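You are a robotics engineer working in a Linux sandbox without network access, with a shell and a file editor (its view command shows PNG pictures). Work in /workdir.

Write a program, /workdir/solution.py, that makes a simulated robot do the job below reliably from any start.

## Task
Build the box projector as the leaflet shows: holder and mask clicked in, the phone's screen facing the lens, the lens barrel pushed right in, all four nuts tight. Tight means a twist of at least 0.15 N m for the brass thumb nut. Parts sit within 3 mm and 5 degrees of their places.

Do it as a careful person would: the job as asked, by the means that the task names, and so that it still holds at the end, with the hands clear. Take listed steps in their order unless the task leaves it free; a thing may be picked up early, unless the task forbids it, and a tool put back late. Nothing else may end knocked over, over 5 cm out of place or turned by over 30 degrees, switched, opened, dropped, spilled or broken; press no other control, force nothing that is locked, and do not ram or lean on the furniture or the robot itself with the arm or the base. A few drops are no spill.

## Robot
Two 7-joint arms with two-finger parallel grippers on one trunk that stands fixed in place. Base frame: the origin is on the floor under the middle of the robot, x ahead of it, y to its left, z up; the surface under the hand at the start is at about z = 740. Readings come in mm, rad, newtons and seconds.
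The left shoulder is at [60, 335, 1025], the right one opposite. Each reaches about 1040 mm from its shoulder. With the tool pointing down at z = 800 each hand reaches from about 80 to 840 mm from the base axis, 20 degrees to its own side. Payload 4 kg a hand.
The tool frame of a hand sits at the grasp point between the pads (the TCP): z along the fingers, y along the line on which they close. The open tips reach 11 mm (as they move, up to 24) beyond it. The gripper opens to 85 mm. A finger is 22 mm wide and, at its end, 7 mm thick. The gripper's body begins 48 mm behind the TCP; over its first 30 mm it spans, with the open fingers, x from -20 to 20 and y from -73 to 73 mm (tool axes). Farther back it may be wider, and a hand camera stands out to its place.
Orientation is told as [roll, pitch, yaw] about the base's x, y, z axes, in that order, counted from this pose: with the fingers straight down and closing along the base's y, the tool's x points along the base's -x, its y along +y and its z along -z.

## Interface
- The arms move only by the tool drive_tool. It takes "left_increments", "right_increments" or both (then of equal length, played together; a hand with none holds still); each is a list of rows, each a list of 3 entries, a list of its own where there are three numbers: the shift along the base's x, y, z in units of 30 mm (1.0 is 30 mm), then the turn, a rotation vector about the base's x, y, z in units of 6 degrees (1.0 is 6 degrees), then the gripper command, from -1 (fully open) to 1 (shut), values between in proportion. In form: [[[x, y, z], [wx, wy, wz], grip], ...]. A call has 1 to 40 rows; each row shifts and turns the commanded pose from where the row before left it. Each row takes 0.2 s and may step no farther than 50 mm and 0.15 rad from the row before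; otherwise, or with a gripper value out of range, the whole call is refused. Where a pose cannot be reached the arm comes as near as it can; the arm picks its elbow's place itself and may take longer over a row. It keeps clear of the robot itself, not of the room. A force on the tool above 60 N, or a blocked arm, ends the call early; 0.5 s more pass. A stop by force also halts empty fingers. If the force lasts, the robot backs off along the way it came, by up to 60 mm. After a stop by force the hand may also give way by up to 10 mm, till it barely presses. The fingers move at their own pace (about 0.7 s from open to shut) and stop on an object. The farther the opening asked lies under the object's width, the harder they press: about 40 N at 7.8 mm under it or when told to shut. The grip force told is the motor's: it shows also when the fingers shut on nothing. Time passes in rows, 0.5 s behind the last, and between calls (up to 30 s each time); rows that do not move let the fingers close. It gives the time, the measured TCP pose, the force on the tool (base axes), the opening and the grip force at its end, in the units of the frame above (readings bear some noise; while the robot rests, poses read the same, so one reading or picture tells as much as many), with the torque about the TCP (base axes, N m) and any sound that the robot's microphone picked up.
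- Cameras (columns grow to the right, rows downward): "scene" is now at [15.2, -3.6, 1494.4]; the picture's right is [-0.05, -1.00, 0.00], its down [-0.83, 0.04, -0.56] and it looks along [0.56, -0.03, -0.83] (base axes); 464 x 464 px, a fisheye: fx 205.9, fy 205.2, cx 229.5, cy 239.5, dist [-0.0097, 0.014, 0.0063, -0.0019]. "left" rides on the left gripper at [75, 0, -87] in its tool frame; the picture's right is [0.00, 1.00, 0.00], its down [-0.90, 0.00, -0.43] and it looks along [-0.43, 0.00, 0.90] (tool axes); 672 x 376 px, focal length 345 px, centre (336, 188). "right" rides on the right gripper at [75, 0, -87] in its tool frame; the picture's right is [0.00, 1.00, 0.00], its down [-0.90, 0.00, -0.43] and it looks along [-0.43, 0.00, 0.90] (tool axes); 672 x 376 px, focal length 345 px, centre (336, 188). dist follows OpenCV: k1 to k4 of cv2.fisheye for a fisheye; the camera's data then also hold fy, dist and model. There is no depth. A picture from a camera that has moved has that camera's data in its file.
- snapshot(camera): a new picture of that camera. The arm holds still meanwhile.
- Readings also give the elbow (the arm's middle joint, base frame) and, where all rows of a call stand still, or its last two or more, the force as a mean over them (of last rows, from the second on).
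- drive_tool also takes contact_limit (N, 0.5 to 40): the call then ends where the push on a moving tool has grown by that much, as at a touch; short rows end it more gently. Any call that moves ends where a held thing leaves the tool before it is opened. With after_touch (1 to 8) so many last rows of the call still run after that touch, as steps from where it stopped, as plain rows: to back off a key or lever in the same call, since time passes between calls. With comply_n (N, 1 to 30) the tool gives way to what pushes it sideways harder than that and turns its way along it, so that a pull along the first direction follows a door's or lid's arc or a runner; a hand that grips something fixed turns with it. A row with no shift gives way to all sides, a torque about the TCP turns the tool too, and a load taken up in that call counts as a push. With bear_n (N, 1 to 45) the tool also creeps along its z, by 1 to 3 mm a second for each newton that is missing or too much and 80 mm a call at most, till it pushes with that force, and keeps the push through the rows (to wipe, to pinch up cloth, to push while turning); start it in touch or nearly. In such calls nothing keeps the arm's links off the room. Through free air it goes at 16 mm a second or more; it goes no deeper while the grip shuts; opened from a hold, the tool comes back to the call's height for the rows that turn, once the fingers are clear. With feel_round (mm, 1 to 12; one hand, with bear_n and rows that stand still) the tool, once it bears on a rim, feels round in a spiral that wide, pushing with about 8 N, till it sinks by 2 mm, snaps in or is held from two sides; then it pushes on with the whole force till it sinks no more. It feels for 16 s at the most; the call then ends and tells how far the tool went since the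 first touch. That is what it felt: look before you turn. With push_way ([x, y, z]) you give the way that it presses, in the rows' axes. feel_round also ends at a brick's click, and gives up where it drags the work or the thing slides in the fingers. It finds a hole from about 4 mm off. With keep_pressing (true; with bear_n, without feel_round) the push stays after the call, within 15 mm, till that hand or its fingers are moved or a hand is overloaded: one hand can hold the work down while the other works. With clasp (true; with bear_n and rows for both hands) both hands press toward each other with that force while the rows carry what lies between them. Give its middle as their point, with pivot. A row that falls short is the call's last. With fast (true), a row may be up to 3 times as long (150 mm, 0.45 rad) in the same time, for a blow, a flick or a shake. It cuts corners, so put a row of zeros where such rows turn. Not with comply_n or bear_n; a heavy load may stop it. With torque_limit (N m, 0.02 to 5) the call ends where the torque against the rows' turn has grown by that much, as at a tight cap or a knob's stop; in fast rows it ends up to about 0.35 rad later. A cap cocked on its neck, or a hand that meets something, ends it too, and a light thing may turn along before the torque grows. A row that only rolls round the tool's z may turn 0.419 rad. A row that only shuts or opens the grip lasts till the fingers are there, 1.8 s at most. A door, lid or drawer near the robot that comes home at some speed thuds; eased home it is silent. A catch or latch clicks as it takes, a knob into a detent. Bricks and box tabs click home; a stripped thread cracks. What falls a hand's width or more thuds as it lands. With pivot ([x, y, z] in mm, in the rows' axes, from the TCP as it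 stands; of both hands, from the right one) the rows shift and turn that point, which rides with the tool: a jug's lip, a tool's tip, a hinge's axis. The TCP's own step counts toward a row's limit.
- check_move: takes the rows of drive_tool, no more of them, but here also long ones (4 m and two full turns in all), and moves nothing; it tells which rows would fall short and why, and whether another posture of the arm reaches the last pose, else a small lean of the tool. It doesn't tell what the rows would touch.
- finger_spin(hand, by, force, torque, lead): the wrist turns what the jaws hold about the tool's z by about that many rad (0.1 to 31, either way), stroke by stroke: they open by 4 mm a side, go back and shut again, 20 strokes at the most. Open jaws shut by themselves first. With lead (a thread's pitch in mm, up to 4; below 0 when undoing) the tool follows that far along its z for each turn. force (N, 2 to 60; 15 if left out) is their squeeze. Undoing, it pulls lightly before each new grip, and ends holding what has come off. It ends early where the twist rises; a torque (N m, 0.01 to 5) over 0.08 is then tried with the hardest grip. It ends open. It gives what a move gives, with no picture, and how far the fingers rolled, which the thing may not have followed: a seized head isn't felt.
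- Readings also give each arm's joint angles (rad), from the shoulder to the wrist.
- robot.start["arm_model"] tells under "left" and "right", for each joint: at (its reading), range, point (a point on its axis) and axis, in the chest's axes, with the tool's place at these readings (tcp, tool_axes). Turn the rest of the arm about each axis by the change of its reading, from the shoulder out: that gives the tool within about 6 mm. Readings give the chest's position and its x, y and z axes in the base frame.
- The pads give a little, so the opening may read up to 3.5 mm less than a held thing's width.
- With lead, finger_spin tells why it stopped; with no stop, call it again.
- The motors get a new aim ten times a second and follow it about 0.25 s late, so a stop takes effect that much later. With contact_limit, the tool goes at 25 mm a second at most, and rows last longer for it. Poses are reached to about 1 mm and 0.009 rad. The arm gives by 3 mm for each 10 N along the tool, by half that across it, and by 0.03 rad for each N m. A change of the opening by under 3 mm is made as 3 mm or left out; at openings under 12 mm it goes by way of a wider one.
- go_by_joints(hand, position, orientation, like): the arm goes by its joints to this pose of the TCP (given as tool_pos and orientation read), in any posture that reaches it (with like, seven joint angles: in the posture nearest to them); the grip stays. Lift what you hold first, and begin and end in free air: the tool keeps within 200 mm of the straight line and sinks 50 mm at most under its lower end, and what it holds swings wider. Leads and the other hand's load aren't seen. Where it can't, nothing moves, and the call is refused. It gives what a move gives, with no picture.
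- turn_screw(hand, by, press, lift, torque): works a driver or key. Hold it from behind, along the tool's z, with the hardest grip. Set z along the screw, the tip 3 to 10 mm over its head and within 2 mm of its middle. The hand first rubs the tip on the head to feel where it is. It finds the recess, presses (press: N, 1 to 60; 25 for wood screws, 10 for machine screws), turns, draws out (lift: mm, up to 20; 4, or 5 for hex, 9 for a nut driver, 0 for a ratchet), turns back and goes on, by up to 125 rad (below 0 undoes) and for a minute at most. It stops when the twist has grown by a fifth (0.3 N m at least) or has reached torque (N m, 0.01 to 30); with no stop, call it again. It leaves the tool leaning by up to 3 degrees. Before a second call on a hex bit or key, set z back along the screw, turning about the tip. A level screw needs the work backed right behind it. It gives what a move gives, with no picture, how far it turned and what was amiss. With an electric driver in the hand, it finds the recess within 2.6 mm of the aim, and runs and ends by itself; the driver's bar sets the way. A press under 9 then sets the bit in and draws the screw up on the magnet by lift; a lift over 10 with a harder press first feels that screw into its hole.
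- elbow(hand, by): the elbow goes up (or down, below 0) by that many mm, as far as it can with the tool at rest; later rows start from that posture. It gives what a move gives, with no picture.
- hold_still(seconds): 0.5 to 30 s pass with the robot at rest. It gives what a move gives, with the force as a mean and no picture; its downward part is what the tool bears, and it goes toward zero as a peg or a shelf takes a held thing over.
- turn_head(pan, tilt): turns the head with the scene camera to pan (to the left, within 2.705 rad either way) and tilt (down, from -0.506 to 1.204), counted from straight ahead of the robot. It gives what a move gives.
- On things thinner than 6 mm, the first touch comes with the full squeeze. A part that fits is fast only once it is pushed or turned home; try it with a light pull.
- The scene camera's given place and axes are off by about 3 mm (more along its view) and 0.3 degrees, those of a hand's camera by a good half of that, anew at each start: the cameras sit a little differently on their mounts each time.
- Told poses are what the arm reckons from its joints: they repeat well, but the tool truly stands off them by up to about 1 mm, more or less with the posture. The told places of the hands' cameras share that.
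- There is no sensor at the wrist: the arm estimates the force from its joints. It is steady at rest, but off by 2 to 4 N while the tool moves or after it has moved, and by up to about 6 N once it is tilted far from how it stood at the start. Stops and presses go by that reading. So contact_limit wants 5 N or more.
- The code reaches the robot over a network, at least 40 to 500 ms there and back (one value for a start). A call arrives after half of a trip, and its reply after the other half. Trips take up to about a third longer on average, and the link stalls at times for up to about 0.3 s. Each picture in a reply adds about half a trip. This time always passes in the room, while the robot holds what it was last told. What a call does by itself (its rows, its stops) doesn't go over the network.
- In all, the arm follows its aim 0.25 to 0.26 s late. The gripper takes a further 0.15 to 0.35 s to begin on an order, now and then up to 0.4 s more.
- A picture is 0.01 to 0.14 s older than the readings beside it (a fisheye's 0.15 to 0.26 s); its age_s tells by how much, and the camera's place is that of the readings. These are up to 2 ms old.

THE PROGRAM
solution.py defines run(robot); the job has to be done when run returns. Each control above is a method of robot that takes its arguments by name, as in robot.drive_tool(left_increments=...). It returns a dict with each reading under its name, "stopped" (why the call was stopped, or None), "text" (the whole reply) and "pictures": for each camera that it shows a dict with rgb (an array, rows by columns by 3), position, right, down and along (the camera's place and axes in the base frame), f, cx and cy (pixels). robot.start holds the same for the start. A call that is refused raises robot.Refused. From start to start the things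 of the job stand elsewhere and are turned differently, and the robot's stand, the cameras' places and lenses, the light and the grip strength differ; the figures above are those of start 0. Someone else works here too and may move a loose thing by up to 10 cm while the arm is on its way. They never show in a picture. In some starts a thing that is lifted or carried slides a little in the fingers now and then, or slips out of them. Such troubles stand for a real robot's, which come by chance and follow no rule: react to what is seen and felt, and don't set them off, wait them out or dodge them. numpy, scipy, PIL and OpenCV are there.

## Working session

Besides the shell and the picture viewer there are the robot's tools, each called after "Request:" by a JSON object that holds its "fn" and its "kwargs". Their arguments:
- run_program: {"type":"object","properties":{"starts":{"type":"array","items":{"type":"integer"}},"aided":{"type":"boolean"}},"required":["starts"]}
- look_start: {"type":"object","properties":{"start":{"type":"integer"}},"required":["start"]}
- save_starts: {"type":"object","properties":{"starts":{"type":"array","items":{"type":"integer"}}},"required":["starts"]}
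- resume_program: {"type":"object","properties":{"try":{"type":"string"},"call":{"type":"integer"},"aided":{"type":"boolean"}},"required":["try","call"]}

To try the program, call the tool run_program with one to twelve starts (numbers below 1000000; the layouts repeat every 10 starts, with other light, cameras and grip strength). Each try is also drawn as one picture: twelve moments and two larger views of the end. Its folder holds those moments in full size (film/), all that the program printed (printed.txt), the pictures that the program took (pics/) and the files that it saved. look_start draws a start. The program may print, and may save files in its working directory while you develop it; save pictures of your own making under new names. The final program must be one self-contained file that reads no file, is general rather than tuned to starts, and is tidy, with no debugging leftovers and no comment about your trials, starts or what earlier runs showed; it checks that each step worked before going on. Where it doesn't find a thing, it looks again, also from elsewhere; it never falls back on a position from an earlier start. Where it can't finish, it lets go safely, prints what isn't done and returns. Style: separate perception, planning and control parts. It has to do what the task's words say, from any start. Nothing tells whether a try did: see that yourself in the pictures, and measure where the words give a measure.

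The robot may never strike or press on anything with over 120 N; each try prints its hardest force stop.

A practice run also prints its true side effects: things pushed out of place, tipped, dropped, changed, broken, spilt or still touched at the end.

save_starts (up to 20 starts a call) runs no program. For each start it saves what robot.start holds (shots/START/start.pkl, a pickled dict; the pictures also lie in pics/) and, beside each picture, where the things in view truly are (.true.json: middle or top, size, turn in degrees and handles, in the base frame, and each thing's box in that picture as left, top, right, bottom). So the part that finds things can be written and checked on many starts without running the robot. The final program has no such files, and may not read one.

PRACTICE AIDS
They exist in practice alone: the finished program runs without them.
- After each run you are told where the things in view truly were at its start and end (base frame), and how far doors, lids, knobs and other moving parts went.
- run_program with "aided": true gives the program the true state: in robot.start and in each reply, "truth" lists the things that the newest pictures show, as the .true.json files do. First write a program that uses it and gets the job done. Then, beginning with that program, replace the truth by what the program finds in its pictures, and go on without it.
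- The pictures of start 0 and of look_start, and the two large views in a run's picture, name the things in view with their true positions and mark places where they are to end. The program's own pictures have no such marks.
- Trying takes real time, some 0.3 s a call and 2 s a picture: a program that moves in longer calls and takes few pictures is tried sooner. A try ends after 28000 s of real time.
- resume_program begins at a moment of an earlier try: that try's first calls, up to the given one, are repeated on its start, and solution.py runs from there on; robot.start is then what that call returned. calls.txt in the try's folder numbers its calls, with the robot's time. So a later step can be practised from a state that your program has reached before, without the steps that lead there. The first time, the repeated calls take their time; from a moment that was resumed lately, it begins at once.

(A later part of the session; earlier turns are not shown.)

```bash
sed -n 1200,1790p /workdir/solution.py
```

```text
        wanted, free = (poses @ marks)[:, :3].swapaxes(1, 2), [0, 1, 3, 4, 5]
        for _ in range(30):
            links = self.links(angles)
            now = (links[:, -1] @ self.tool @ marks)[:, :3].swapaxes(1, 2)
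            error = (wanted - now).reshape(-1, 6, 1)
            if np.abs(error).max() < 0.05:
                break
            axes = (links[:, :7, :3, :3] @ self.axes[..., None])[:, free][..., 0]
            points = ((links[:, :7, :3, :3] @ self.points[..., None])[..., 0] + links[:, :7, :3, 3])[:, free]
            slopes = np.cross(axes[:, :, None], now[:, None] - points[:, :, None]).reshape(-1, 5, 6)
            step = np.linalg.solve(slopes @ slopes.swapaxes(1, 2) + 60 * np.eye(5), slopes @ error)[..., 0]
            angles[:, free] += step / np.maximum(np.abs(step).max(1, keepdims=True) / 0.4, 1)
            angles[:, 3] = np.maximum(angles[:, 3], 0.05)
        rest = (self.forward(angles).swapaxes(1, 2) @ poses)[:, :2, 0]
        angles[:, 6] += np.arctan2(rest[:, 1], rest[:, 0]) * np.sign(self.axes[6] @ self.tool[:3, 2])
        angles = (angles + np.pi) % (2 * np.pi) - np.pi
        angles[np.abs(error).max((1, 2)) > 0.5] = np.nan
        return angles

    def room_to_screw(self, angles):
        """How much farther the last joint can turn clockwise about the tool's z."""
        return self.limits[6, 1] - angles[6] if self.axes[6] @ self.tool[:3, 2] > 0 else angles[6] - self.limits[6, 0]

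    def strain(self, angles):
        """How awkward each posture is; infinite at a joint's end."""
        room = np.minimum(angles - self.limits[:, 0], self.limits[:, 1] - angles)
        strain = (np.maximum(0.4 - room, 0) ** 2).sum(-1) / 0.15 ** 2 + 0.15 * ((angles - self.EASY) ** 2).sum(-1)
        return np.where(room.min(-1) > 0.08, strain, np.inf)

    def posture(self, poses):
        """The strain and the joint angles of the easiest way to pass through all the poses without a flip."""
        seeds = np.tile(self.EASY, (len(self.ELBOWS), len(poses), 1))
        seeds[..., 2] = np.array(self.ELBOWS)[:, None]
        angles = self.solve(np.tile(poses, (len(seeds), 1, 1)), seeds.reshape(-1, 7)).reshape(seeds.shape)
        other_shoulder = apply(inverse(self.frame), self.points[1] * (1, -1, 1))
        clear = np.linalg.norm(self.wrist(poses) - other_shoulder, axis=-1).min() > 150
        strain = np.where(clear & (np.ptp(angles, axis=1).max(1) < 1.6), self.strain(angles).max(1), np.inf)
        return strain.min(), angles[strain.argmin()]

    def wrist(self, poses):
        return poses[..., :3, 3] - self.WRIST * poses[..., :3, 2]

    def span(self, poses):
        return np.linalg.norm(self.wrist(poses) - self.shoulder, axis=-1)

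    def rough_cost(self, poses, tilt_limit):
        """A quick judgement of tool poses: upright, camera on top and well within reach is best."""
        tilt = np.degrees(np.arccos(np.clip(-poses[..., 2, 2], -1, 1)))
        span = self.span(poses)
        cost = (tilt / 25) ** 2 + 2 * np.maximum(-poses[..., 2, 0], 0) + (np.maximum(span - 660, 0) / 35) ** 2
        failures = sum((np.linalg.norm(poses[..., :3, 3] - failed[:3, 3], axis=-1) < 40) & ((poses[..., :3, :3] * failed[:3, :3]).sum((-1, -2)) > 2.9)
                       for failed in self.shunned)
        return np.where((tilt <= tilt_limit) & (span < self.LONGEST) & (span > 290) & (failures < 2), cost + 6 * failures, np.inf)


@dataclass(eq=False)
class Grasp:
    """hold: the tool's pose in the part's frame."""
    hold: np.ndarray
    width: float
    cost: float
    edgewise: bool


@functools.cache
def grasps_of(kind):
    grasps = []
    for grip in kind.grips:
        closing = np.eye(3)[grip.axis]
        first = -Z if grip.axis != 2 else X
        for sign, angle, bite in itertools.product((1, -1), np.arange(0, 360, 7.5), grip.bites):
            fingers = turn(closing, angle) @ first
            axes = np.column_stack([np.cross(sign * closing, fingers), sign * closing, fingers])
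            hold = pose_of(grip.point + fingers * (bite - tip_reach(grip.width)), axes)
            if hand_solid(round(grip.width) + 4).gap(Solid(kind.shape.boxes, np.eye(4)), hold[None]) > 1.5:
                grasps.append(Grasp(hold, grip.width, grip.cost + 0.3 * (max(grip.bites) - bite), grip.edgewise))
    return grasps


@functools.cache
def hand_solid(opening):
    return Solid(hand_boxes(opening), np.eye(4))


def crowding(solids, poses, obstacles, least=LEAST_GAP):
    """The cost of carrying solids through tool poses close to the obstacles; infinite if they would touch."""
    cost = 0.0
    for obstacle in obstacles:
        gap = min(solid.gap(obstacle, poses, 9.0) for solid in solids)
        if gap < least:
            return np.inf
        cost += ((9.0 - gap) / 4) ** 2
    return cost


def way_out(arm, tool, steps, hand, load, obstacles):
    """The cost and poses of a way to free air. It begins with one of the steps, on which the load may rub."""
    inward = unit((arm.shoulder - tool[:3, 3]) * (1, 1, 0))
    for rank, step in enumerate(steps):
        clear = shifted(tool, step)
        cost = rank + crowding([hand], along([tool, clear]), obstacles) if arm.span(clear) < arm.LONGEST else np.inf
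        rise = max(SAFE_HEIGHT - min(solid.corners(clear)[:, 2].min() for solid in (hand, *load)), 0)
        for back in (0, 20, 50, 100) if cost < np.inf else ():
            top = shifted(clear, rise * Z + back * inward)
            if arm.span(top) < max(arm.span(clear), arm.LONGEST - 15):
                more = crowding([hand, *load], along([clear, top], 12), obstacles)
                if more < np.inf:
                    return cost + 0.3 * more + back / 50, [tool, clear, top]
    return np.inf, []


def empty_way(arm, tool, opening, obstacles):
    fingers = tool[:3, 2]
    return way_out(arm, tool, (-70 * fingers, 45 * Z - 25 * fingers, 70 * Z, -35 * fingers), hand_solid(opening), [], obstacles)


@dataclass
class Station:
    """Where a hand takes or leaves a part, with its ways from there to free air, empty and laden."""
    cost: float
    pose: np.ndarray = None
    opening: float = 0.0
    empty: list = None
    laden: list = None


def station(arm, kind, grasp, pose, steps, margins, obstacles):
    tool = pose @ grasp.hold
    shut = hand_solid(round(grasp.width))
    if crowding([shut], tool[None], obstacles) == np.inf:
        return Station(np.inf)
    best = Station(np.inf)
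    for margin in margins:
        opening = min(round(grasp.width + margin), FULL_OPENING)
        cost, way = empty_way(arm, tool, opening, [*obstacles, Solid(kind.shape.boxes, pose)])
        if cost < best.cost:
            best = Station(cost, pose, opening, way)
    if best.cost < np.inf:
        cost, best.laden = way_out(arm, tool, steps, shut, [Solid(kind.shape.boxes, inverse(grasp.hold))], obstacles)
        best.cost += cost
    if best.cost < np.inf:
        best.cost += arm.posture(np.array(best.empty + best.laden[1:]))[0]
    return best


@dataclass
class Carry:
    """One pick and place. It ends in a seat, or in the air, where the other hand takes over with its onward carry."""
    cost: float
    arm: Kinematics
    grasp: Grasp
    pick: Station
    place: Station
    seat: Seat = None
    onward: "Carry" = None


class Stations:
    """The poses in which a part could be taken or left, judged for each grasp only when asked for."""

    def __init__(self, arm, kind, poses, extra, steps, tilt, margins, obstacles):
        self.grasps = grasps_of(kind)
        self.judge = lambda g, k: station(arm, kind, self.grasps[g], poses[k], steps, margins, obstacles)
        holds = np.array([grasp.hold for grasp in self.grasps])
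        self.rough = arm.rough_cost(poses[None] @ holds[:, None], tilt) + extra

    def best(self, g, limit, tries=8):
        best = Station(np.inf)
        for rank, k in enumerate(np.argsort(self.rough[g])):
            if self.rough[g, k] >= min(best.cost, limit) or rank >= tries and best.cost < limit:
                break
            found = self.judge(g, k)
            found.cost += self.rough[g, k]
            best = min(best, found, key=lambda s: s.cost)
        return best

    def cheapest(self, count, limit=60.0):
        """So many grasps that work, each with its best station."""
        order = np.argsort([grasp.cost + rough.min() for grasp, rough in zip(self.grasps, self.rough)])
        options = ((self.grasps[g], self.best(g, limit)) for g in order)
        return list(itertools.islice((option for option in options if option[1].cost < limit), count))


def pick_stations(arm, kind, pose, obstacles):
    """At a cost, the closing jaws may lean a part toward the arm, which brings it within reach."""
    across = np.cross(Z, arm.shoulder - pose[:3, 3]) @ pose[:3, :3]
    hinge = pose[:3, np.abs(across).argmax()] * np.sign(across[np.abs(across).argmax()])
    if kind.racked(pose):
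        foot = np.r_[pose[:2, 3], apply(pose, kind.shape.corners)[:, 2].min()]
        leaned = {0: pose, 3: turned(pose, turn(hinge, 2), foot)}
    else:
        leaned = {0: pose, 6: turned(pose, turn(hinge, 5)), 14: turned(pose, turn(hinge, 10))}
    poses = np.vstack([kind.alike(pose) for pose in leaned.values()])
    extra = np.repeat(list(leaned), len(kind.symmetries))
    return Stations(arm, kind, poses, extra, freeing_steps(kind, pose), 75, (24, 16, 10), obstacles)


def place_stations(arm, seat, obstacles):
    poses = seat.kind.alike(seat.pose)
    return Stations(arm, seat.kind, poses, 0.0, [(seat.depth + 14) * seat.way], seat.tilt, (16, 10), obstacles)


def best_carry(arms, pose, seat, obstacles, limit=60.0, good=1.5):
    """The cheapest way for one of the arms to bring a part from its pose to the seat, or None."""
    kind = seat.kind
    grasps = grasps_of(kind)
    own = np.array([grasp.cost for grasp in grasps])
    options = []
    for arm in arms:
        picks, places = pick_stations(arm, kind, pose, obstacles), place_stations(arm, seat, obstacles)
        bounds = own + picks.rough.min(1) + places.rough.min(1)
        options += [(bounds[g], g, arm, picks, places) for g in np.nonzero(bounds < limit)[0]]
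    best, left = None, 12
    for bound, g, arm, picks, places in sorted(options, key=lambda option: option[0]):
        if bound + good * (best is not None) >= limit or left == 0:
            break
        left -= best is not None
        pick = picks.best(g, limit - own[g] - places.rough[g].min())
        place = places.best(g, limit - own[g] - pick.cost)
        if own[g] + pick.cost + place.cost < limit:
            limit = own[g] + pick.cost + place.cost
            best = Carry(limit, arm, grasps[g], pick, place, seat)
    return best


def resting_seats(kind, rest, obstacles):
    """Free spots on the table in front of the base plate, where both arms reach."""
    lowest = (corners_of(kind.shape.boxes) @ rest.T)[:, 2].min()
    radius = np.linalg.norm(corners_of(kind.shape.boxes) @ rest.T * (1, 1, 0), axis=1).max()
    room = Solid([box(2 * radius + 70, 2 * radius + 70, (TABLE_TOP + 4, 100))], np.eye(4))
    spots = [(x, -145 - radius - back, 0) for back in (0, 60) for x in (0, -90, 90, -180, 180)]
    spots = [spot for spot in spots if all(room.gap(o, pose_of(spot)[None]) > 0 for o in obstacles)]
    return [Seat(kind, pose_of((*spot[:2], TABLE_TOP - lowest), turn(Z, yaw) @ rest)) for spot in spots[:2] for yaw in (0, 90, 45, 135)]


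def plan_regrasp(arms, pose, seat, obstacles, rests=None):
    """The first of the carries that lead to the seat by way of new grasps on the table, or None."""
    rests = seat.kind.rests if rests is None else rests
    for rank, rest in enumerate(rests):
        for stop in resting_seats(seat.kind, rest, obstacles):
            first = best_carry(arms, pose, stop, obstacles)
            if first and (best_carry(arms, stop.pose, seat, obstacles) or plan_regrasp(arms, stop.pose, seat, obstacles, rests[:rank])):
                return first
    return None


def in_the_air(grasp, pose):
    """The station at which a hand gives or takes a part in free air. It comes from the side, where its camera sees a plate's face."""
    tool = pose @ grasp.hold
    clear = shifted(tool, -70 * tool[:3, 2])
    beside = shifted(clear, math.copysign(60, tool[2, 1]) * tool[:3, 1] - 20 * tool[:3, 2])
    return Station(0.0, pose, min(round(grasp.width + 24), FULL_OPENING), [tool, clear, beside], [tool] * 3)


def meeting(kind, giver, given, taker, taken):
    """The stations of both hands for a handover between these grasps, in front of the base plate; or None."""
    def clash(pose, count):
        stations = [in_the_air(grasp, pose) for grasp in (given, taken)]
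        return any(crowding([hand_solid(moving.opening)], along(moving.empty[:count]), [Solid(hand_boxes(still.opening), still.empty[0])], 7) == np.inf
                   for still, moving in (stations, stations[::-1]))

    if clash(np.eye(4), 2):
        return None
    line = (taken.hold - given.hold) @ (0, 0, -Kinematics.WRIST, 1)
    onto = Rotation.align_vectors([taker.shoulder - giver.shoulder], [line[:3]])[0].as_matrix()
    spot = np.r_[(taker.shoulder + giver.shoulder)[0] / 2, -150, SAFE_HEIGHT + max(np.linalg.norm(kind.shape.corners, axis=1).max(), 100)]
    poses = np.array([pose_of(spot, turn(Z, yaw) @ turn(X, roll) @ onto) for yaw in (0, -30, 30) for roll in range(0, 360, 15)])
    costs = giver.rough_cost(poses @ given.hold, 100) + taker.rough_cost(poses @ taken.hold, 100)
    for pose in poses[np.argsort(costs)[:min(8, np.isfinite(costs).sum())]]:
        stations = [in_the_air(grasp, pose) for grasp in (given, taken)]
        if all(arm.posture(np.array(station.empty))[0] < 8 for arm, station in zip((giver, taker), stations)) and not clash(pose, 3):
            return stations
    return None


def plan_handover(arms, pose, seat, obstacles):
    """A carry for one arm from the pose to the other hand, with that hand's onward carry to the seat; or None."""
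    kind, options = seat.kind, []
    for giver, taker in itertools.permutations(arms):
        picks = pick_stations(giver, kind, pose, obstacles).cheapest(16)
        places = place_stations(taker, seat, obstacles).cheapest(30) if picks else []
        options += [(given.cost + pick.cost + taken.cost + place.cost, giver, given, pick, taker, taken, place)
                    for given, pick in picks for taken, place in places]
    for cost, giver, given, pick, taker, taken, place in sorted(options, key=lambda option: option[0]):
        for same in kind.alike(np.eye(4)):
            turned_grasp = dataclasses.replace(taken, hold=same @ taken.hold)
            stations = meeting(kind, giver, given, taker, turned_grasp)
            if stations is not None:
                place = dataclasses.replace(place, pose=place.pose @ inverse(same))
                return Carry(cost, giver, given, pick, stations[0], onward=Carry(cost, taker, turned_grasp, stations[1], place, seat))
    return None


def plan_clearing(arms, pose, seat, obstacles):
    """A carry that only brings the part out onto the free table, from where there is a way to the seat; or None."""
    rest = laid_flat(seat.kind.shape, pose)[:3, :3]
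    size = np.ptp(seat.kind.shape.corners @ rest.T, axis=0)
    if size[2] > 4.2 * size[:2].min():
        return None
    for stop in resting_seats(seat.kind, rest, obstacles)[:4]:
        first = best_carry(arms, pose, stop, obstacles)
        if first and any(plan(arms, stop.pose, seat, obstacles) for plan in (best_carry, plan_regrasp, plan_handover)):
            return first
    return None


def plan_shove(arms, part, obstacles):
    """For a solid that no grasp fits: an arm whose shut fingers can push it to where there is more room, with their
    way from free air to behind the part and on to the end of the push; or None."""
    hand, centre = hand_solid(0), part.pose[:3, 3]

    def hindrance(shift):
        slide = along([pose_of(4 * Z + 10 * unit(shift)), pose_of(4 * Z + shift)])
        rubbing = sum(max(-part.gap(obstacle, slide, 1.0), 0) for obstacle in obstacles)
        narrowness = sum(15 - part.gap(obstacle, slide[-1:], 15.0) for obstacle in obstacles)
        return rubbing + narrowness / 10 + np.linalg.norm((centre + shift)[:2] - (0, -200)) / 50

    shifts = [length * turn(Z, heading) @ X for heading in range(0, 360, 15) for length in (70, 130)]
    for shift in sorted(shifts, key=hindrance)[:16]:
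        way, corners = unit(shift), part.corners()
        behind = centre + (((corners - centre) @ way).min() - 25) * way
        for level, tilt, yaw in itertools.product(np.arange(corners[:, 2].min() + 2, corners[:, 2].max() - 2, 3), (0, 25), range(0, 360, 90)):
            axes = tool_axes(heading_of(way) + yaw, tilt)
            start = pose_of(np.r_[behind[:2], level] - tip_reach(0) * axes[:, 2], axes)
            stroke = along([start, shifted(start, shift + 20 * way)])
            if hand.gap(part, stroke[:8]) > -2 or crowding([hand], stroke, obstacles) == np.inf:
                continue
            for arm in sorted(arms, key=lambda arm: arm.span(start)):
                poses = empty_way(arm, start, 0, [*obstacles, part])[1][::-1]
                if poses and arm.posture(np.array([*poses, stroke[-1]]))[0] < 12:
                    return arm, [*poses, stroke[-1]]
    return None


def joint_route(arm, start, end, solids, obstacles, other_skeleton):
    """Postures to go through, from start to end, such that the solids on the tool and the two arms keep clear."""
    least = min(ARMS_APART, cdist(arm.skeleton(start), other_skeleton).min() - 5)

    def drawn_back(share, straight, up, inward):
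        angles = start + share * (end - start)
        pose, first, last = arm.forward(np.array([angles, start, end]))
        place = (first + share * (last - first) if straight else pose)[:3, 3]
        place = place + up * Z + inward * unit((arm.shoulder - place) * (1, 1, 0))
        return arm.solve(pose_of(place, pose[:3, :3])[None], angles[None])[0]

    def passable(a, b):
        postures = np.linspace(a, b, 5 + int(np.abs(b - a).max() / 0.05))
        poses = arm.forward(postures)
        places = poses[:, :3, 3]
        bow = np.linalg.norm(places - np.linspace(places[0], places[-1], len(places)), axis=1).max()
        return (bow < 160 and places[:, 2].min() > places[[0, -1], 2].min() - 35
                and crowding(solids, poses, obstacles, 8.9) < np.inf and cdist(arm.skeleton(postures), other_skeleton).min() > least)

    detours = ((0, 0), (50, 0), (100, 0), (30, 90), (160, 0), (100, 100), (50, 180))
    bowed = itertools.product([False], ((0.5,), (0.25, 0.75), (0,), (1,), (0, 0.5, 1)), detours)
    for straight, shares, detour in [(False, (), ()), *bowed, *itertools.product([True], (np.arange(1, 4) / 4, np.arange(9) / 8), detours)]:
        stops = [start, *(drawn_back(share, straight, *detour) for share in shares), end]
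        if np.isfinite(stops).all() and all(passable(a, b) for a, b in zip(stops, stops[1:])):
            return stops[1:]
    raise Trouble("no free way for the arm")


def viewpoint(target, distance, heading, tilt):
    """The tool pose from which the camera looks at the target; it stands out from the hand toward the heading."""
    axes = tool_axes(heading + 180, tilt)
    return pose_of(target - axes @ (CAMERA_AT + distance * CAMERA_ALONG), axes)


def sight_of(shape, pose, eye, screens):
    """How well an eye tells shifts of the shape: the information that its edges give, as a 3 x 3 matrix."""
    edges = shape.edges_from(apply(inverse(pose), eye))
    points = apply(pose, edges[:, :3])
    seen = ~np.any([solid.hides(points, eye) for solid in (Solid(shape.boxes, pose), *screens)], axis=0)
    rays = points[seen] - eye
    normals = np.cross(edges[seen, 3:6] @ pose[:3, :3].T, unit(rays))
    weights = np.linalg.norm(normals, axis=1) ** 2 / (1 + seen.sum() / 100)
    return (normals.T * weights * (300 / np.linalg.norm(rays, axis=1)) ** 2) @ normals


def lookouts(arm, worker, carry, obstacles):
    """Poses for the free hand, the best first: they show what the working hand's camera cannot tell."""
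    shape, place, hand = carry.seat.kind.shape, carry.place, hand_solid(FULL_OPENING)
    busy = hand_solid(place.opening)
    swept = [*along(place.empty[::-1]), *along(place.laden)]
    if carry.seat.thread:
        swept += [turned(place.laden[0], turn(Z, angle)) for angle in range(0, 360, 15)]
    skeleton = worker.skeleton(worker.posture(np.array(place.empty + place.laden[1:]))[1])
    moments = []
    for working in place.laden[:2]:
        pose = working @ inverse(carry.grasp.hold)
        own = sight_of(shape, pose, apply(working, CAMERA_AT), [Solid(finger_boxes(round(carry.grasp.width)), working), *obstacles])
        moments.append((pose, 0.05 * own + 0.5 * np.eye(3), [Solid(busy.boxes, working), *obstacles]))
    rated = []
    for distance, heading in itertools.product((320, 380), range(0, 360, 15)):
        tool = viewpoint(np.r_[place.pose[:2, 3] / 2, 70], distance, heading, -38)
        if arm.span(tool) > arm.LONGEST - 15 or crowding([hand], tool[None], obstacles, 8.9) == np.inf:
            continue
        strain, angles = arm.posture(tool[None])
        if strain == np.inf or cdist(arm.skeleton(angles), skeleton).min() < ARMS_APART + 25:
            continue
        if busy.gap(Solid(hand.boxes, tool), np.array(swept), 30.0) < 30:
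            continue
        doubt = sum(np.trace(np.linalg.inv(own + sight_of(shape, pose, apply(tool, CAMERA_AT), screens))) for pose, own, screens in moments)
        rated.append((doubt * (1 + strain / 16), tool))
    return [tool for _, tool in sorted(rated, key=lambda rating: rating[0])]


def heading_of(direction):
    return math.degrees(math.atan2(direction[1], direction[0]))


# ======================================================================================
# Control
# ======================================================================================

class Link:
    """The robot's calls and its latest readings. clicked: a tab was heard to click home, and not to pop out since."""

    def __init__(self, robot):
        self.robot = robot
        self.readings = robot.start
        self.clicked = False

    def call(self, name, **arguments):
        try:
            reply = getattr(self.robot, name)(**arguments)
        except self.robot.Refused as refusal:
            raise Trouble(f"{name} was refused: {refusal}") from None
        if "left_tool_pos" in reply:
            self.readings = reply
        for sound in re.findall(r"snap|click|pop", " ".join(re.findall(r"heard:.*", reply["text"]))):
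            self.clicked = sound != "pop"
        return reply


class Arm:
    """One arm, moved in the frame of the base plate."""

    def __init__(self, link, side):
        self.link, self.side = link, side
        start = link.readings
        chest = pose_of(start["chest position"], np.transpose(start["chest axes"]))
        self.joints = Kinematics(start["arm_model"][side], chest, self.told)
        self.mount = pose_of(CAMERA_AT, self.told[:3, :3].T @ camera_axes(start["pictures"][side]))
        self.wood = USUAL_WOOD
        self.at_rest = True
        self.take_stock()

    def take_stock(self):
        """Further moves count from where the hand and its fingers are."""
        self.aim = self.told
        self.grip = 1.0 if self.read("grasp_force") > 5 else 1 - 2 * min(self.opening / FULL_OPENING, 1)

    def read(self, name):
        return self.link.readings[f"{self.side}_{name}"]

    @property
    def told(self):
        return pose_of(self.read("tool_pos"), Rotation.from_euler("xyz", self.read("orientation")).as_matrix() @ TOOL_DOWN)

    @property
    def tool(self):
        return inverse(self.joints.frame) @ self.told

    @property
    def angles(self):
        return np.array(self.read("joint angles"))

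    @property
    def opening(self):
        return self.read("opening")

    @property
    def hand(self):
        return hand_solid(round(self.opening))

    def holds(self, width):
        return max(width - 4.5, width / 2) < self.opening < width + 3

    def look(self):
        if not self.at_rest:
            self.wait()
        picture = self.link.call("snapshot", camera=self.side)["pictures"][self.side]
        view = View(picture, self.tool, self.mount, self.opening, self.wood)
        return view

    def drive(self, poses, step=25.0, angle=5.0, rest=0, **options):
        """Goes through the poses on straight lines, then rests for some rows. False if it was stopped."""
        aims = list(along([self.aim, *(self.joints.frame @ pose for pose in poses)], step, angle))
        aims += aims[-1:] * rest
        changes = [difference(b, a) for a, b in zip(aims, aims[1:])]
        rows = [[(change[:3] / 30).tolist(), (change[3:] / 6).tolist(), float(self.grip)] for change in changes]
        self.at_rest = False
        for first in range(0, len(rows), 40):
            reply = self.link.call("drive_tool", **{f"{self.side}_increments": rows[first:first + 40]}, **options)
            if reply["stopped"] or "out of reach" in reply["text"]:
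                self.aim = self.told
                return False
        self.aim = aims[-1]
        return True

    def move(self, *poses, step=25.0, rest=0):
        if not self.drive(poses, step, rest=rest) and apart(self.tool, poses[-1])[0] > 4:
            raise Trouble("the arm did not get there")

    def feel(self, pose, limit=8.0, step=5.0):
        """Goes to the pose unless it meets something on the way. True if it got there."""
        return self.drive([pose], step, contact_limit=limit)

    def feel_round(self, way, force):
        """Presses along the way and feels round in a small spiral, until the load has sunk or is held."""
        self.drive([], rest=2, bear_n=force, feel_round=3, push_way=(self.joints.frame[:3, :3] @ way).tolist())
        self.aim = self.told

    def jaws(self, opening):
        self.grip = 1 - 2 * opening / FULL_OPENING
        self.drive([], rest=1)

    def open_wide(self):
        if self.opening < FULL_OPENING - 3:
            self.jaws(FULL_OPENING)

    def spin(self, torque):
        """Screws on with the fingers. True if the nut withstood the torque, or most of it.
        A wrist that is left at its end is turned back, since the tool strays from there."""
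        self.at_rest = False
        reply = self.link.call("finger_spin", hand=self.side, by=31, force=15, torque=torque, lead=1.0)
        self.aim, self.grip = self.told, 1 - 2 * self.opening / FULL_OPENING
        reason = reply["stopped"] or ""
        slipped = re.search(r"too hard.* ([\d.]+) N m", reason)
        if reason and not slipped and "torque asked for" not in reason:
            raise Trouble(f"the nut cannot be turned: {reason}")
        if self.joints.room_to_screw(self.angles) < 0.08:
            self.move(turned(self.tool, turn(Z, 90)))
        return bool(reason) and (not slipped or float(slipped[1]) > 0.7 * torque)

    def wait(self, seconds=0.9):
        self.link.call("hold_still", seconds=seconds)
        self.at_rest = True

    def go_by_joints(self, angles, pose=None, halvings=2):
        """Where the robot refuses the move, it is made in halves, and at last by rows along the same path."""
        pose = self.joints.forward(angles)[0] if pose is None else pose
        told = self.joints.frame @ pose
        orientation = Rotation.from_matrix(told[:3, :3] @ TOOL_DOWN).as_euler("xyz")
        self.at_rest = False
        try:
            reply = self.link.call("go_by_joints", hand=self.side, position=told[:3, 3].tolist(),
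                                   orientation=orientation.tolist(), like=angles.tolist())
        except Trouble as trouble:
            if halvings == 0:
                return self.move(*self.joints.forward(np.linspace(self.angles, angles, 8))[1:-1], pose)
            self.go_by_joints((self.angles + angles) / 2, None, halvings - 1)
            return self.go_by_joints(angles, pose, halvings - 1)
        self.aim = told
        if reply["stopped"] or apart(self.told, told)[0] > 4:
            self.aim = self.told
            raise Trouble(f"the arm was stopped on its way: {reply['stopped']}")

    def travel(self, poses, solids, obstacles, other):
        """Goes through free air to the first of the poses, in a posture that suits them all."""
        strain, angles = self.joints.posture(np.array(poses))
        if strain == np.inf:
            raise Trouble("out of reach")
        obstacles = [*obstacles, Solid(other.hand.boxes, other.tool)]
        *stops, last = joint_route(self.joints, self.angles, angles[0], solids, obstacles, other.joints.skeleton(other.angles))
        for stop in stops:
            self.go_by_joints(stop)
        self.go_by_joints(last, poses[0])


@dataclass(eq=False)
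class Part:
    """pushes: how often it has been put into its seat."""
    kind: Kind
    pose: np.ndarray
    seated: bool = False
    pushes: int = 0

    @property
    def solid(self):
        return Solid(self.kind.shape.boxes, self.pose)


class Workplace:
    """The two arms, what they know of the table, and how they look it over.
    lost: parts as they were last known; refuted: those of them that a close look did not show."""

    BASE_HEIGHT = 761.0
    AREA = box((-595, 595), (-365, 215), 0)
```

```bash
sed -n 1790,2110p /workdir/solution.py
```

```text
    def __init__(self, robot):
        self.link = Link(robot)
        self.arms = self.left, self.right = [Arm(self.link, side) for side in ("left", "right")]
        self.base = Solid(BASE.boxes, np.eye(4))
        self.fixtures = [self.base, *fixtures()]
        self.parts, self.lost, self.refuted = [], [], []
        self.random = np.random.default_rng(0)

    def other(self, arm):
        return self.right if arm is self.left else self.left

    def arm_with(self, joints):
        return self.left if joints is self.left.joints else self.right

    def solids(self, without=None, give=0.0):
        """All that is known to be on the table. give: how far loose parts may be brushed aside."""
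        parts = [part for part in self.parts if part is not without]
        return self.fixtures + [Solid(part.kind.shape.boxes + give * (not part.seated) * np.array([[1], [-1]]), part.pose) for part in parts]

    def lose(self, part):
        if part in self.parts:
            self.parts.remove(part)
            self.lost.append(part)

    def travel(self, arm, poses, load=(), without=None):
        """Through free air, high enough to pass over things that are not known yet."""
        unknown = Solid([box(3000, 3000, (TABLE_TOP, 75))], np.eye(4))
        arm.travel(poses, [arm.hand, *load], [*self.solids(without), unknown], self.other(arm))

    def rise(self, arm):
        """Takes an empty hand out to free air."""
        if arm.hand.corners(arm.tool)[:, 2].min() < SAFE_HEIGHT - 5:
            other = self.other(arm)
            way = empty_way(arm.joints, arm.tool, round(arm.opening), [*self.solids(), Solid(other.hand.boxes, other.tool)])[1]
            if not way:
                clear = shifted(arm.tool, -30 * arm.tool[:3, 2])
                way = [arm.tool, clear, shifted(clear, max(SAFE_HEIGHT - arm.hand.corners(clear)[:, 2].min(), 0) * Z)]
            arm.drive(way[1:], 12)

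    def park(self, arm):
        """Takes the hand out to its own side, open."""
        aside = inverse(arm.joints.frame) @ pose_of((380, 560 if arm is self.left else -560, 1060), tool_axes(180, 0))
        if apart(arm.tool, aside)[0] > 10:
            self.rise(arm)
            arm.open_wide()
            self.travel(arm, [aside])

    def make_room(self, arm):
        """Gets the arm ready to go anywhere. If it is in the other one's way, it is parked first."""
        self.rise(arm)
        try:
            self.park(self.other(arm))
        except Trouble:
            self.park(arm)
            self.park(self.other(arm))

    def shove(self, part):
        """Pushes a part out of a place where no grasp fits it."""
        plan = plan_shove([arm.joints for arm in self.arms], part.solid, self.solids(part))
        if plan is not None:
            arm, poses = self.arm_with(plan[0]), plan[1]
            self.make_room(arm)
            arm.jaws(0)
            self.travel(arm, poses)
            for pose in poses[1:]:
                if not arm.feel(pose, 15):
                    break
            arm.feel(shifted(arm.tool, (poses[1] - poses[2])[:3, 3]), 15)

    def watch(self, arm, carry, part):
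        """Brings the free hand's camera to bear on the seat."""
        other = self.other(arm)
        for pose in lookouts(other.joints, arm.joints, carry, self.solids(part))[:6]:
            try:
                return self.travel(other, [pose])
            except Trouble:
                continue

    def tour(self, arm, poses):
        """Views from those of the poses that the arm can get to."""
        self.make_room(arm)
        arm.open_wide()
        views = []
        for pose in poses:
            try:
                self.travel(arm, [pose])
            except Trouble as trouble:
                continue
            views.append(arm.look())
        return views

    def base_sightings(self):
        for arm in self.arms:
            yield arm.look()
        for arm, x, y in ((self.left, 560, 100), (self.left, 420, 250), (self.right, 560, -150), (self.right, 420, -300)):
            self.park(self.other(arm))
            self.travel(arm, [viewpoint((x, y, self.BASE_HEIGHT), 430, 180, 0)])
            yield arm.look()

    def get_bearings(self):
        """Finds the base plate, and measures each arm and its camera against it. Returns the views taken."""
        sightings = (find_base(view, self.BASE_HEIGHT) for view in self.base_sightings())
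        base = next((pose for pose in sightings if pose is not None), None)
        if base is None:
            raise Trouble("the base plate is not found")
        for arm in self.arms:
            arm.joints.frame = pose_of(base[:3, 3], turn(Z, heading_of(base[:3, 0])))
        taken = []
        for arm, flank in ((self.left, 0), (self.right, 180)):
            stations = ((300, 270, 0), (280, flank, 25), (290, 90, 45), (260, 90, 15), (300, 270, 15))
            views = self.tour(arm, [viewpoint(np.zeros(3), *station) for station in stations])
            arm.mount, plate = calibrate(views)
            arm.joints.frame = arm.joints.frame @ plate
            for view in views:
                view.mount, view.tool = arm.mount, inverse(plate) @ view.tool
            arm.wood = wood_colour(views)
            for view in views:
                view.wood = arm.wood
            taken += views
        return taken

    def anchor(self, arm, view, screens):
        """Takes the arm's small errors in this posture, and any shift of the base plate, out of its frame."""
        screens = [solid for solid in screens if solid is not self.base]
        fit = refine(BASE, np.eye(4), [view], (1.5, 1.5, 0.7, 0.05, 0.05, 0.2), screens, spans=(5, 3, 2, 2))
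        if fit.quality > 0.5 and fit.count > 20:
            view.tool = inverse(fit.pose) @ view.tool
            arm.joints.frame = arm.joints.frame @ fit.pose

    def follow_box(self, arm):
        """If the closed box has been pulled out of its corner blocks, all is counted from where it stands now."""
        lid, other = next(part for part in self.parts if part.kind is LID), self.other(arm)
        views = [arm.look(), other.look()]
        views[0].blocked.append(Solid(other.hand.boxes, other.tool))
        views[1].blocked.append(Solid(arm.hand.boxes, arm.tool))
        pose = find_moved(LID.shape, lid.pose, views, [part.solid for part in self.parts if part.kind is NUT])
        if pose is not None:
            change = pose @ inverse(lid.pose)
            for joints in (arm.joints, other.joints):
                joints.frame = joints.frame @ change
            self.fixtures[1:] = [Solid(solid.boxes, inverse(change) @ solid.pose) for solid in self.fixtures[1:]]
            for part in self.parts:
                if not part.seated and seat_holding(part.kind, part.pose) is None:
                    part.pose = inverse(change) @ part.pose

    def look_at_box(self, arm, part, hold=None):
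        """Views of a part at the box from the working hand and from the waiting one, and what may hide it."""
        other = self.other(arm)
        views = [arm.look(), other.look()]
        if hold is not None:
            part.pose = arm.tool @ inverse(hold)
        screens = self.solids(part)
        self.anchor(arm, views[0], [*screens, part.solid])
        self.anchor(other, views[1], [*screens, part.solid, Solid(arm.hand.boxes, arm.tool)])
        views[1].blocked.append(Solid(arm.hand.boxes, arm.tool))
        return views, screens

    def missing(self, kind):
        return kind.count - sum(part.kind is kind for part in self.parts)

    def rounds(self, near):
        """Ever wider rounds of views, each with the area to be searched."""
        def overhead(arm, places):
            return self.tour(arm, [viewpoint((x, y, 0), 350, 90, 25) for x, y in places])

        if near is not None:
            x, y = np.clip(near[:2], (-400, -200), (400, 60))
            arm = self.left if x < 0 else self.right
            views = overhead(arm, [(x - 90, y - 70), (x + 90, y - 70), (x + 90, y + 30), (x - 90, y + 30)])
            views += self.tour(arm, [viewpoint((x, y, 0), 320, 270, 0)])
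            yield views, box(around(x, 480), (y - 240, min(y + 240, self.AREA[1, 1])), 0)
        views = overhead(self.right, [(150, 100), (350, 100), (350, -100), (150, -130)])
        views += overhead(self.left, [(-120, 90), (-260, 60), (-400, 90), (-420, -130), (-270, -170), (-120, -130)])
        yield views, self.AREA
        views = overhead(self.left, [(0, -40), (0, -240), (-250, -260), (-500, -220), (-520, 0), (-330, -30)])
        views += overhead(self.right, [(250, -250), (480, -220), (500, 20), (250, 0)])
        yield views, self.AREA

    def check_racks(self, views):
        """Takes in those of the missing parts that stand in their racks."""
        free = [(kind, rack) for kind in KINDS for rack in kind.racks
                if self.missing(kind) and all(apart(part.pose, rack)[0] > 10 for part in self.parts)]
        for kind, rack in free:
            screens = self.solids() + [Solid(other.shape.boxes, pose) for other, pose in free if pose is not rack]
            fits = [keep_level(kind, pose, views, screens) for pose in (rack, turned(rack, turn(Z, 180)))]
            fit = max(fits, key=lambda fit: fit.quality + 0.1 * (fit is fits[0]))
            if fit.quality > 0.6 and self.missing(kind):
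                self.parts.append(Part(kind, fit.pose))

    def look_for(self, kind, views, area):
        """Takes in the missing parts of a kind. What a close look has refuted twice is passed over."""
        phantoms = [part for part in self.refuted if sum(apart(part.pose, other.pose)[0] < 10 for other in self.refuted) > 1]
        things = [part.solid for part in self.parts + phantoms]
        hints = [part.pose for part in self.lost if part.kind is kind][-2:]
        poses = detect(kind, self.missing(kind), views, self.fixtures, things, area, hints, self.random)
        self.parts += [Part(kind, pose) for pose in poses]

    def take_inventory(self, views, area):
        """Strikes out loose parts that are no longer where they were, and looks for the missing ones."""
        for part in [part for part in self.parts if not part.seated]:
            fit = find_again(part.kind, part.pose, views, self.solids(part))
            if fit.count > 150 and fit.quality < 0.3:
                self.lose(part)
        self.check_racks(views)
        for kind in KINDS:
            if self.missing(kind):
                self.look_for(kind, views, area)

    def survey(self, kinds, near=None, views=()):
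        """Looks for the missing parts of these kinds, first near a place if one is given."""
        views = list(views)
        for more, area in self.rounds(near):
            views += more
            self.take_inventory(views, area)
            if not any(map(self.missing, kinds)):
                return
        self.refuted.clear()


class Handling:
    """One part in one hand, from the grasp to the release."""

    TORQUES = 0.25, 0.2
    TRIALS = np.array([(0, 0), (0, 0), (1.3, 0), (-1.3, 0), (0, 1.3), (0, -1.3), (1.5, 1.5), (-1.5, -1.5), (1.5, -1.5), (-1.5, 1.5)])

    def __init__(self, workplace, part, carry):
        self.workplace, self.part, self.kind = workplace, part, part.kind
        self.arm = workplace.arm_with(carry.arm)
        self.carry = carry
        self.grasp, self.pick, self.place, self.seat = carry.grasp, carry.pick, carry.place, carry.seat
        self.hold = carry.grasp.hold
        self.held = self.handed_over = self.sighted = False

    @property
    def pose(self):
        return self.arm.tool @ inverse(self.hold)

    @property
    def height(self):
        """How far the part is from home, along the way in."""
        return (self.pose - self.place.pose)[:3, 3] @ self.seat.way

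    def tool_at(self, height, offset=(0, 0)):
        way = self.seat.way
        return shifted(self.place.pose, height * way + offset[0] * np.cross(Y, way) + offset[1] * Y) @ self.hold

    def check_grip(self):
        if not self.arm.holds(self.grasp.width):
            raise Gone(f"the {self.kind.name} is not in the fingers")

    def shut(self):
        """A plate that is held by its edges gets half the squeeze."""
        self.arm.jaws(self.grasp.width - 4.5 if self.grasp.edgewise else 0)

    def take(self):
        """Looks at the part twice on the way down, unless the box hides it, and grasps it."""
        workplace, arm, part, pick = self.workplace, self.arm, self.part, self.pick
        workplace.make_room(arm)
        arm.jaws(pick.opening)
        workplace.travel(arm, pick.empty[::-1] + pick.laden[1:])
        tool, clear, _ = pick.empty
        planned, correction, views = part.pose, np.eye(4), []
        for share in (1.0, 0.4):
            if not arm.drive([correction @ shifted(tool, share * (clear - tool)[:3, 3])], 12, contact_limit=10):
                raise Trouble(f"the hand met something over the {self.kind.name}")
            views.append(arm.look())
            fit = find_again(self.kind, part.pose, views, workplace.solids(part))
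            if fit.count <= 40:
                continue
            if fit.quality < (0.22 if self.kind.racked(fit.pose) else 0.4):
                workplace.lose(part)
                workplace.refuted.append(part)
                raise Trouble(f"the {self.kind.name} is no longer in its place")
            part.pose = self.kind.nearest_alike(fit.pose, planned)
            correction = part.pose @ inverse(planned)
            if max(apart(part.pose, planned)) > 8:
                if fit.quality < 0.62:
                    workplace.lose(part)
                raise Gone(f"the {self.kind.name} lies otherwise than it seemed")
        arm.aim = arm.told
        if not arm.feel(correction @ shifted(tool, 2.5 * self.grasp.edgewise * tool[:3, 2])):
            raise Trouble(f"the hand met something at the {self.kind.name}")
        self.shut()
        self.held = True
        self.check_grip()
        self.hold = inverse(correction @ pick.pose) @ arm.tool

    def take_over(self, giver):
        """Grasps the part while the other hand holds it out."""
        arm = self.arm
        arm.jaws(self.pick.opening)
        self.workplace.travel(arm, self.pick.empty[::-1])
        giver.sight()
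        tool = self.part.pose @ self.hold
        if arm.feel(shifted(tool, -70 * tool[:3, 2])) and arm.feel(tool):
            self.shut()
        if not arm.holds(self.grasp.width):
            arm.jaws(self.pick.opening)
            arm.drive([shifted(arm.tool, -70 * tool[:3, 2])], 12)
            raise Trouble(f"the {self.kind.name} could not be handed over")
        self.held = self.handed_over = True
        self.hold = inverse(self.part.pose) @ arm.tool

    def stays_in_seat(self):
        """Whether the part was grasped in its seat. If so, it is pushed home from there."""
        if not self.seat.holds(self.pose):
            return False
        self.place = self.carry.place = dataclasses.replace(self.pick, pose=self.kind.nearest_alike(self.seat.pose, self.pose))
        return True

    def lift(self):
        correction = self.arm.tool @ inverse(self.pick.laden[0])
        if not self.arm.drive([correction @ self.pick.laden[1]], 8, contact_limit=20):
            raise Trouble(f"the {self.kind.name} does not come free")
        self.arm.drive([correction @ self.pick.laden[2]])
        self.check_grip()

    def bring(self):
        """Carries the part to the free air over its seat."""
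        load = [Solid(self.kind.shape.boxes, inverse(self.hold))]
```

```bash
sed -n 2110,2401p /workdir/solution.py
```

```text
        load = [Solid(self.kind.shape.boxes, inverse(self.hold))]
        self.workplace.travel(self.arm, self.place.laden[::-1] + self.place.empty[1:], load, self.part)
        self.part.pose = self.pose
        self.check_grip()

    def sight(self):
        """Measures how the part sits in the hand."""
        self.check_grip()
        self.hold = between_pads(self.hold, self.grasp.hold)
        views, screens = self.workplace.look_at_box(self.arm, self.part, self.hold)
        fit = find_in_hand(self.kind, self.pose, self.arm.tool, views, screens)
        if not self.sighted:
            self.check_way_round(fit, views, screens)
        if fit.quality < 0.35:
            raise Trouble(f"the {self.kind.name} is not seen in the hand")
        self.part.pose, self.hold, self.sighted = fit.pose, inverse(fit.pose) @ self.arm.tool, True

    def check_way_round(self, fit, views, screens):
        fingers = Solid(finger_boxes(round(self.grasp.width)), self.arm.tool)
        pose = other_way_round(self.kind, self.pose, fit, fingers, views, screens)
        if pose is not None:
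            flip = inverse(self.pose) @ pose
            self.hold, self.pick.pose = inverse(flip) @ self.hold, self.pick.pose @ flip
            raise Gone(f"the {self.kind.name} is another way round than it seemed")

    def in_line(self):
        change = difference(self.pose, self.place.pose)
        return np.linalg.norm(np.cross(change[:3], self.seat.way)) < 3.2 and np.linalg.norm(change[3:]) < 3

    def line_up(self, offset):
        """Brings the part just over the mouth of its seat."""
        for _ in range(4):
            self.sight()
            shift, angle = apart(self.arm.tool, self.tool_at(self.seat.depth + 5, offset))
            self.arm.aim = self.arm.told
            if shift < 3 and angle < 1:
                break
            self.arm.feel(self.tool_at(self.seat.depth + 5, offset), 10)
        in_hand = inverse(self.hold)
        if self.seat.thread and (abs(in_hand[0, 3]) > 2.2 or abs(in_hand[0, 2]) > 0.1):
            raise Gone("the nut sits askew in the fingers")
        self.arm.move(self.tool_at(self.seat.depth + 2, offset), step=5)

    def slide(self, height, offset, limit, step):
        self.arm.feel(self.tool_at(height, offset), limit, step)
        self.check_grip()
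        return self.height < height + 2.2

    def enter(self, offset):
        """Slides the part in for as long as it should go freely."""
        seat = self.seat
        if seat.depth - seat.snap - seat.thread < 5:
            return True
        if not self.slide(seat.depth - 5, offset, 10, 1.5):
            return False
        if seat.depth < 20:
            return True
        self.sight()
        return self.in_line() and self.height < seat.depth - 2 and self.slide(7, offset, 10, 5)

    def push_home(self, offset):
        """Pushes with the seat's force, and again harder if the part stands proud or has not clicked."""
        seat, link = self.seat, self.workplace.link
        for force, slack in ((seat.force, 1.6), (1.3 * seat.force, 2.0)):
            self.slide(seat.thread - 3 - 0.6 * force, offset, force, 1.5)
            if seat.pocket and self.height < 7:
                self.arm.feel_round(-seat.way, force)
            if seat.snap and link.clicked:
                return True
            self.sight()
            if not self.in_line() or self.height > seat.depth - 1 + seat.thread:
                break
            if not seat.snap and self.height < seat.thread + (1.3 if seat.pocket else slack):
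                return True
        return False

    def draw_out(self, clearance):
        if not self.arm.feel(shifted(self.arm.tool, max(self.seat.depth + clearance - self.height, 4) * self.seat.way), 15):
            raise Trouble(f"the {self.kind.name} is stuck")

    def insert(self):
        """Puts the part in; if it does not go, draws it out and tries a little to one side."""
        if self.seat.thread and self.height < self.seat.thread + 1.5:
            return
        for trial, offset in enumerate(self.TRIALS):
            if trial > 0 or self.height > self.seat.depth + 4:
                self.line_up(offset)
            if (self.height < self.seat.depth - 5 or self.enter(offset)) and self.push_home(offset):
                return
            self.draw_out(7)
        raise Trouble(f"the {self.kind.name} does not go in")

    def set_down(self):
        self.arm.feel(self.tool_at(10), 10)
        self.arm.feel(self.tool_at(-8), 6, 1.5)
        self.check_grip()
        if self.height > 4:
            raise Trouble(f"the {self.kind.name} met something on its way down")

    def tighten(self):
        """Spins a nut until it is seen to be down and has withstood the torque, then tests it with a little less."""
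        arm, proofs = self.arm, 0
        self.held = False
        for _ in range(9):
            tight = arm.spin(self.TORQUES[proofs])
            views, screens = self.workplace.look_at_box(arm, self.part)
            fit = locate(self.kind.shape, self.part.pose, views, (1, 1, 3, 0.5, 0.5, 0.1), screens, reach=4)
            change = difference(fit.pose, self.place.pose)
            if fit.quality < 0.35 or np.linalg.norm(change[:2]) > 3.5:
                self.workplace.lose(self.part)
                raise Gone("the nut is off its rod")
            self.part.pose = shifted(self.place.pose, np.clip(change[2], 0, self.seat.thread) * Z)
            proofs += tight and change[2] < 2
            if proofs == len(self.TORQUES):
                return
            upright = tool_axes(heading_of(-arm.tool[:3, 0]), 0)
            arm.aim = arm.told
            arm.move(pose_of((self.part.pose @ self.grasp.hold)[:3, 3] - Z, upright), step=5)
        if proofs == 0:
            raise Trouble("the nut does not get tight")

    def release(self):
        """Opens, and draws the hand back to where it can see the part."""
        arm = self.arm
        if self.held:
            self.part.pose = self.pose
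            arm.jaws(self.place.opening)
            self.held = False
        tool, clear, _ = self.place.empty
        arm.move(shifted(arm.tool, (clear - tool)[:3, 3]), step=12)

    def is_home(self):
        """Whether the part is seen in its seat. Each further push home makes up for some doubt in the pictures."""
        views, screens = self.workplace.look_at_box(self.arm, self.part)
        fit = find_seated(self.kind, self.place.pose, views, screens)
        shift, angle = apart(fit.pose, self.place.pose)
        doubt = min(self.part.pushes, 2)
        home = fit.quality > 0.4 - 0.07 * doubt and shift < 2.0 + 0.5 * doubt and angle < 3.5 + 0.75 * doubt
        self.part.pose = self.place.pose if home else fit.pose
        self.part.pushes += 1
        return home

    def put_back(self):
        """After a trouble: returns a part that is still in the hand to where it was taken from."""
        arm, seat = self.arm, self.seat
        if apart(self.pose, self.pick.pose)[0] > 10:
            if seat is not None and seat.height_of(self.pose) < seat.depth + 10:
                self.draw_out(14)
            lowest = apply(self.pose, self.kind.shape.corners)[:, 2].min()
            arm.feel(shifted(arm.tool, max(SAFE_HEIGHT - lowest, 0) * Z), 20)
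            self.place, self.seat = self.pick, Seat(self.kind, self.pick.pose)
            self.workplace.park(self.workplace.other(arm))
            self.bring()
            self.set_down()
        self.place = self.pick
        self.release()

    def let_go(self):
        """Opens the hand; a part that is still in it is first lowered onto what lies below."""
        arm = self.arm
        if arm.holds(self.grasp.width):
            arm.feel(shifted(arm.tool, (TABLE_TOP - self.pose[2, 3]) * Z), 6, 3)
        self.part.pose, self.held = self.pose, False
        arm.jaws(min(max(self.pick.opening, arm.opening + 8), FULL_OPENING))
        self.workplace.lose(self.part)


class Builder:
    """Goes through the leaflet, and deals with what goes wrong."""

    ATTEMPTS = 12

    def __init__(self, robot):
        self.workplace = Workplace(robot)
        self.left_to_do = list(LEAFLET)
        self.handling = None

    def choose(self, seat):
        """A loose part for the seat (one that is in its way comes first), and the first carry on its way there. If there
        is none, the parts are looked for anew; those found twice in the same place are first pushed out of it."""
        workplace = self.workplace
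        arms = [arm.joints for arm in workplace.arms]
        loose = [part for part in workplace.parts if part.kind is seat.kind and not part.seated]
        room = Solid(seat.kind.shape.boxes, seat.pose)
        loose = [part for part in loose if room.gap(part.solid, np.eye(4)[None]) < 0] or loose
        for give, plan in itertools.product((0, 5), (best_carry, plan_regrasp, plan_handover, plan_clearing)):
            options = [(part, plan(arms, part.pose, seat, workplace.solids(part, give))) for part in loose]
            options = [option for option in options if option[1] is not None]
            if options:
                return min(options, key=lambda option: option[1].cost)
        for arm in arms:
            arm.shunned.clear()
        for part in loose:
            if any(earlier.kind is part.kind and apart(earlier.pose, part.pose)[0] < 10 for earlier in workplace.lost):
                with contextlib.suppress(Trouble):
                    workplace.shove(part)
            workplace.lose(part)
        raise Trouble(f"no way to bring a {seat.kind.name} to its place" if loose else f"no {seat.kind.name} is found")

    def fetch(self, part, carry, seat):
        """Takes the part, hands it over if need be, and brings it over the place where it is to be left."""
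        first = self.handling = Handling(self.workplace, part, carry)
        first.take()
        if carry.seat is seat and first.stays_in_seat():
            return
        first.lift()
        first.bring()
        if carry.onward is not None:
            second = Handling(self.workplace, part, carry.onward)
            second.take_over(first)
            self.handling = second
            first.release()
            self.workplace.park(first.arm)
            second.bring()

    def leave(self, seat):
        """Puts the fetched part into its seat, or down at a stop on the way there. True if it is home."""
        handling, part = self.handling, self.handling.part
        if handling.seat is not seat:
            handling.set_down()
            handling.release()
            part.pose = laid_flat(part.kind.shape, part.pose)
            return False
        self.workplace.watch(handling.arm, handling.carry, part)
        if seat.way @ Z < 0.5 and seat.height_of(handling.pose) > seat.depth:
            handling.arm.feel(handling.place.laden[1], 10)
        handling.insert()
        if seat.thread:
            handling.tighten()
        handling.release()
        part.seated = handling.is_home()
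        return part.seated

    def recover(self, trouble):
        """Frees the hand safely."""
        handling, arm = self.handling, self.handling.arm
        arm.wait()
        arm.aim = arm.told
        holding = handling.held and arm.holds(handling.grasp.width)
        if not isinstance(trouble, Gone) and holding == handling.held:
            arm.joints.shunned.append((handling.place if holding else handling.pick).empty[0])
        if holding and not handling.handed_over:
            with contextlib.suppress(Trouble):
                handling.put_back()
        if handling.held:
            handling.let_go()
        self.workplace.rise(arm)
        if handling.kind is NUT:
            self.workplace.follow_box(arm)
        if not isinstance(trouble, Gone):
            with contextlib.suppress(Trouble):
                self.workplace.park(arm)

    def fill(self, seat):
        near, self.workplace.link.clicked = None, False
        for _ in range(self.ATTEMPTS):
            self.handling = None
            try:
                if self.workplace.missing(seat.kind):
                    self.workplace.survey([seat.kind], near)
                self.fetch(*self.choose(seat), seat)
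                if self.leave(seat):
                    return
            except Trouble as trouble:
                print(f"Trying again: {trouble}.")
                near = self.handling and self.handling.part.pose[:3, 3]
                if self.handling:
                    self.recover(trouble)
        raise Trouble(f"the {seat.kind.name} could not be fitted")

    def build(self):
        self.workplace.survey(KINDS, views=self.workplace.get_bearings())
        while self.left_to_do:
            self.fill(self.left_to_do[0])
            self.left_to_do.pop(0)

    def clear_hands(self):
        for arm in self.workplace.arms:
            try:
                self.workplace.make_room(self.workplace.other(arm))
            except Trouble as trouble:
                print(f"The {arm.side} hand stays where it is: {trouble}.")


def run(robot):
    builder = Builder(robot)
    try:
        builder.build()
        print("The projector is built.")
    except Trouble as trouble:
        print(f"Stopped: {trouble}. Not done: {', '.join(seat.kind.name for seat in builder.left_to_do)}.")
    builder.clear_hands()
```

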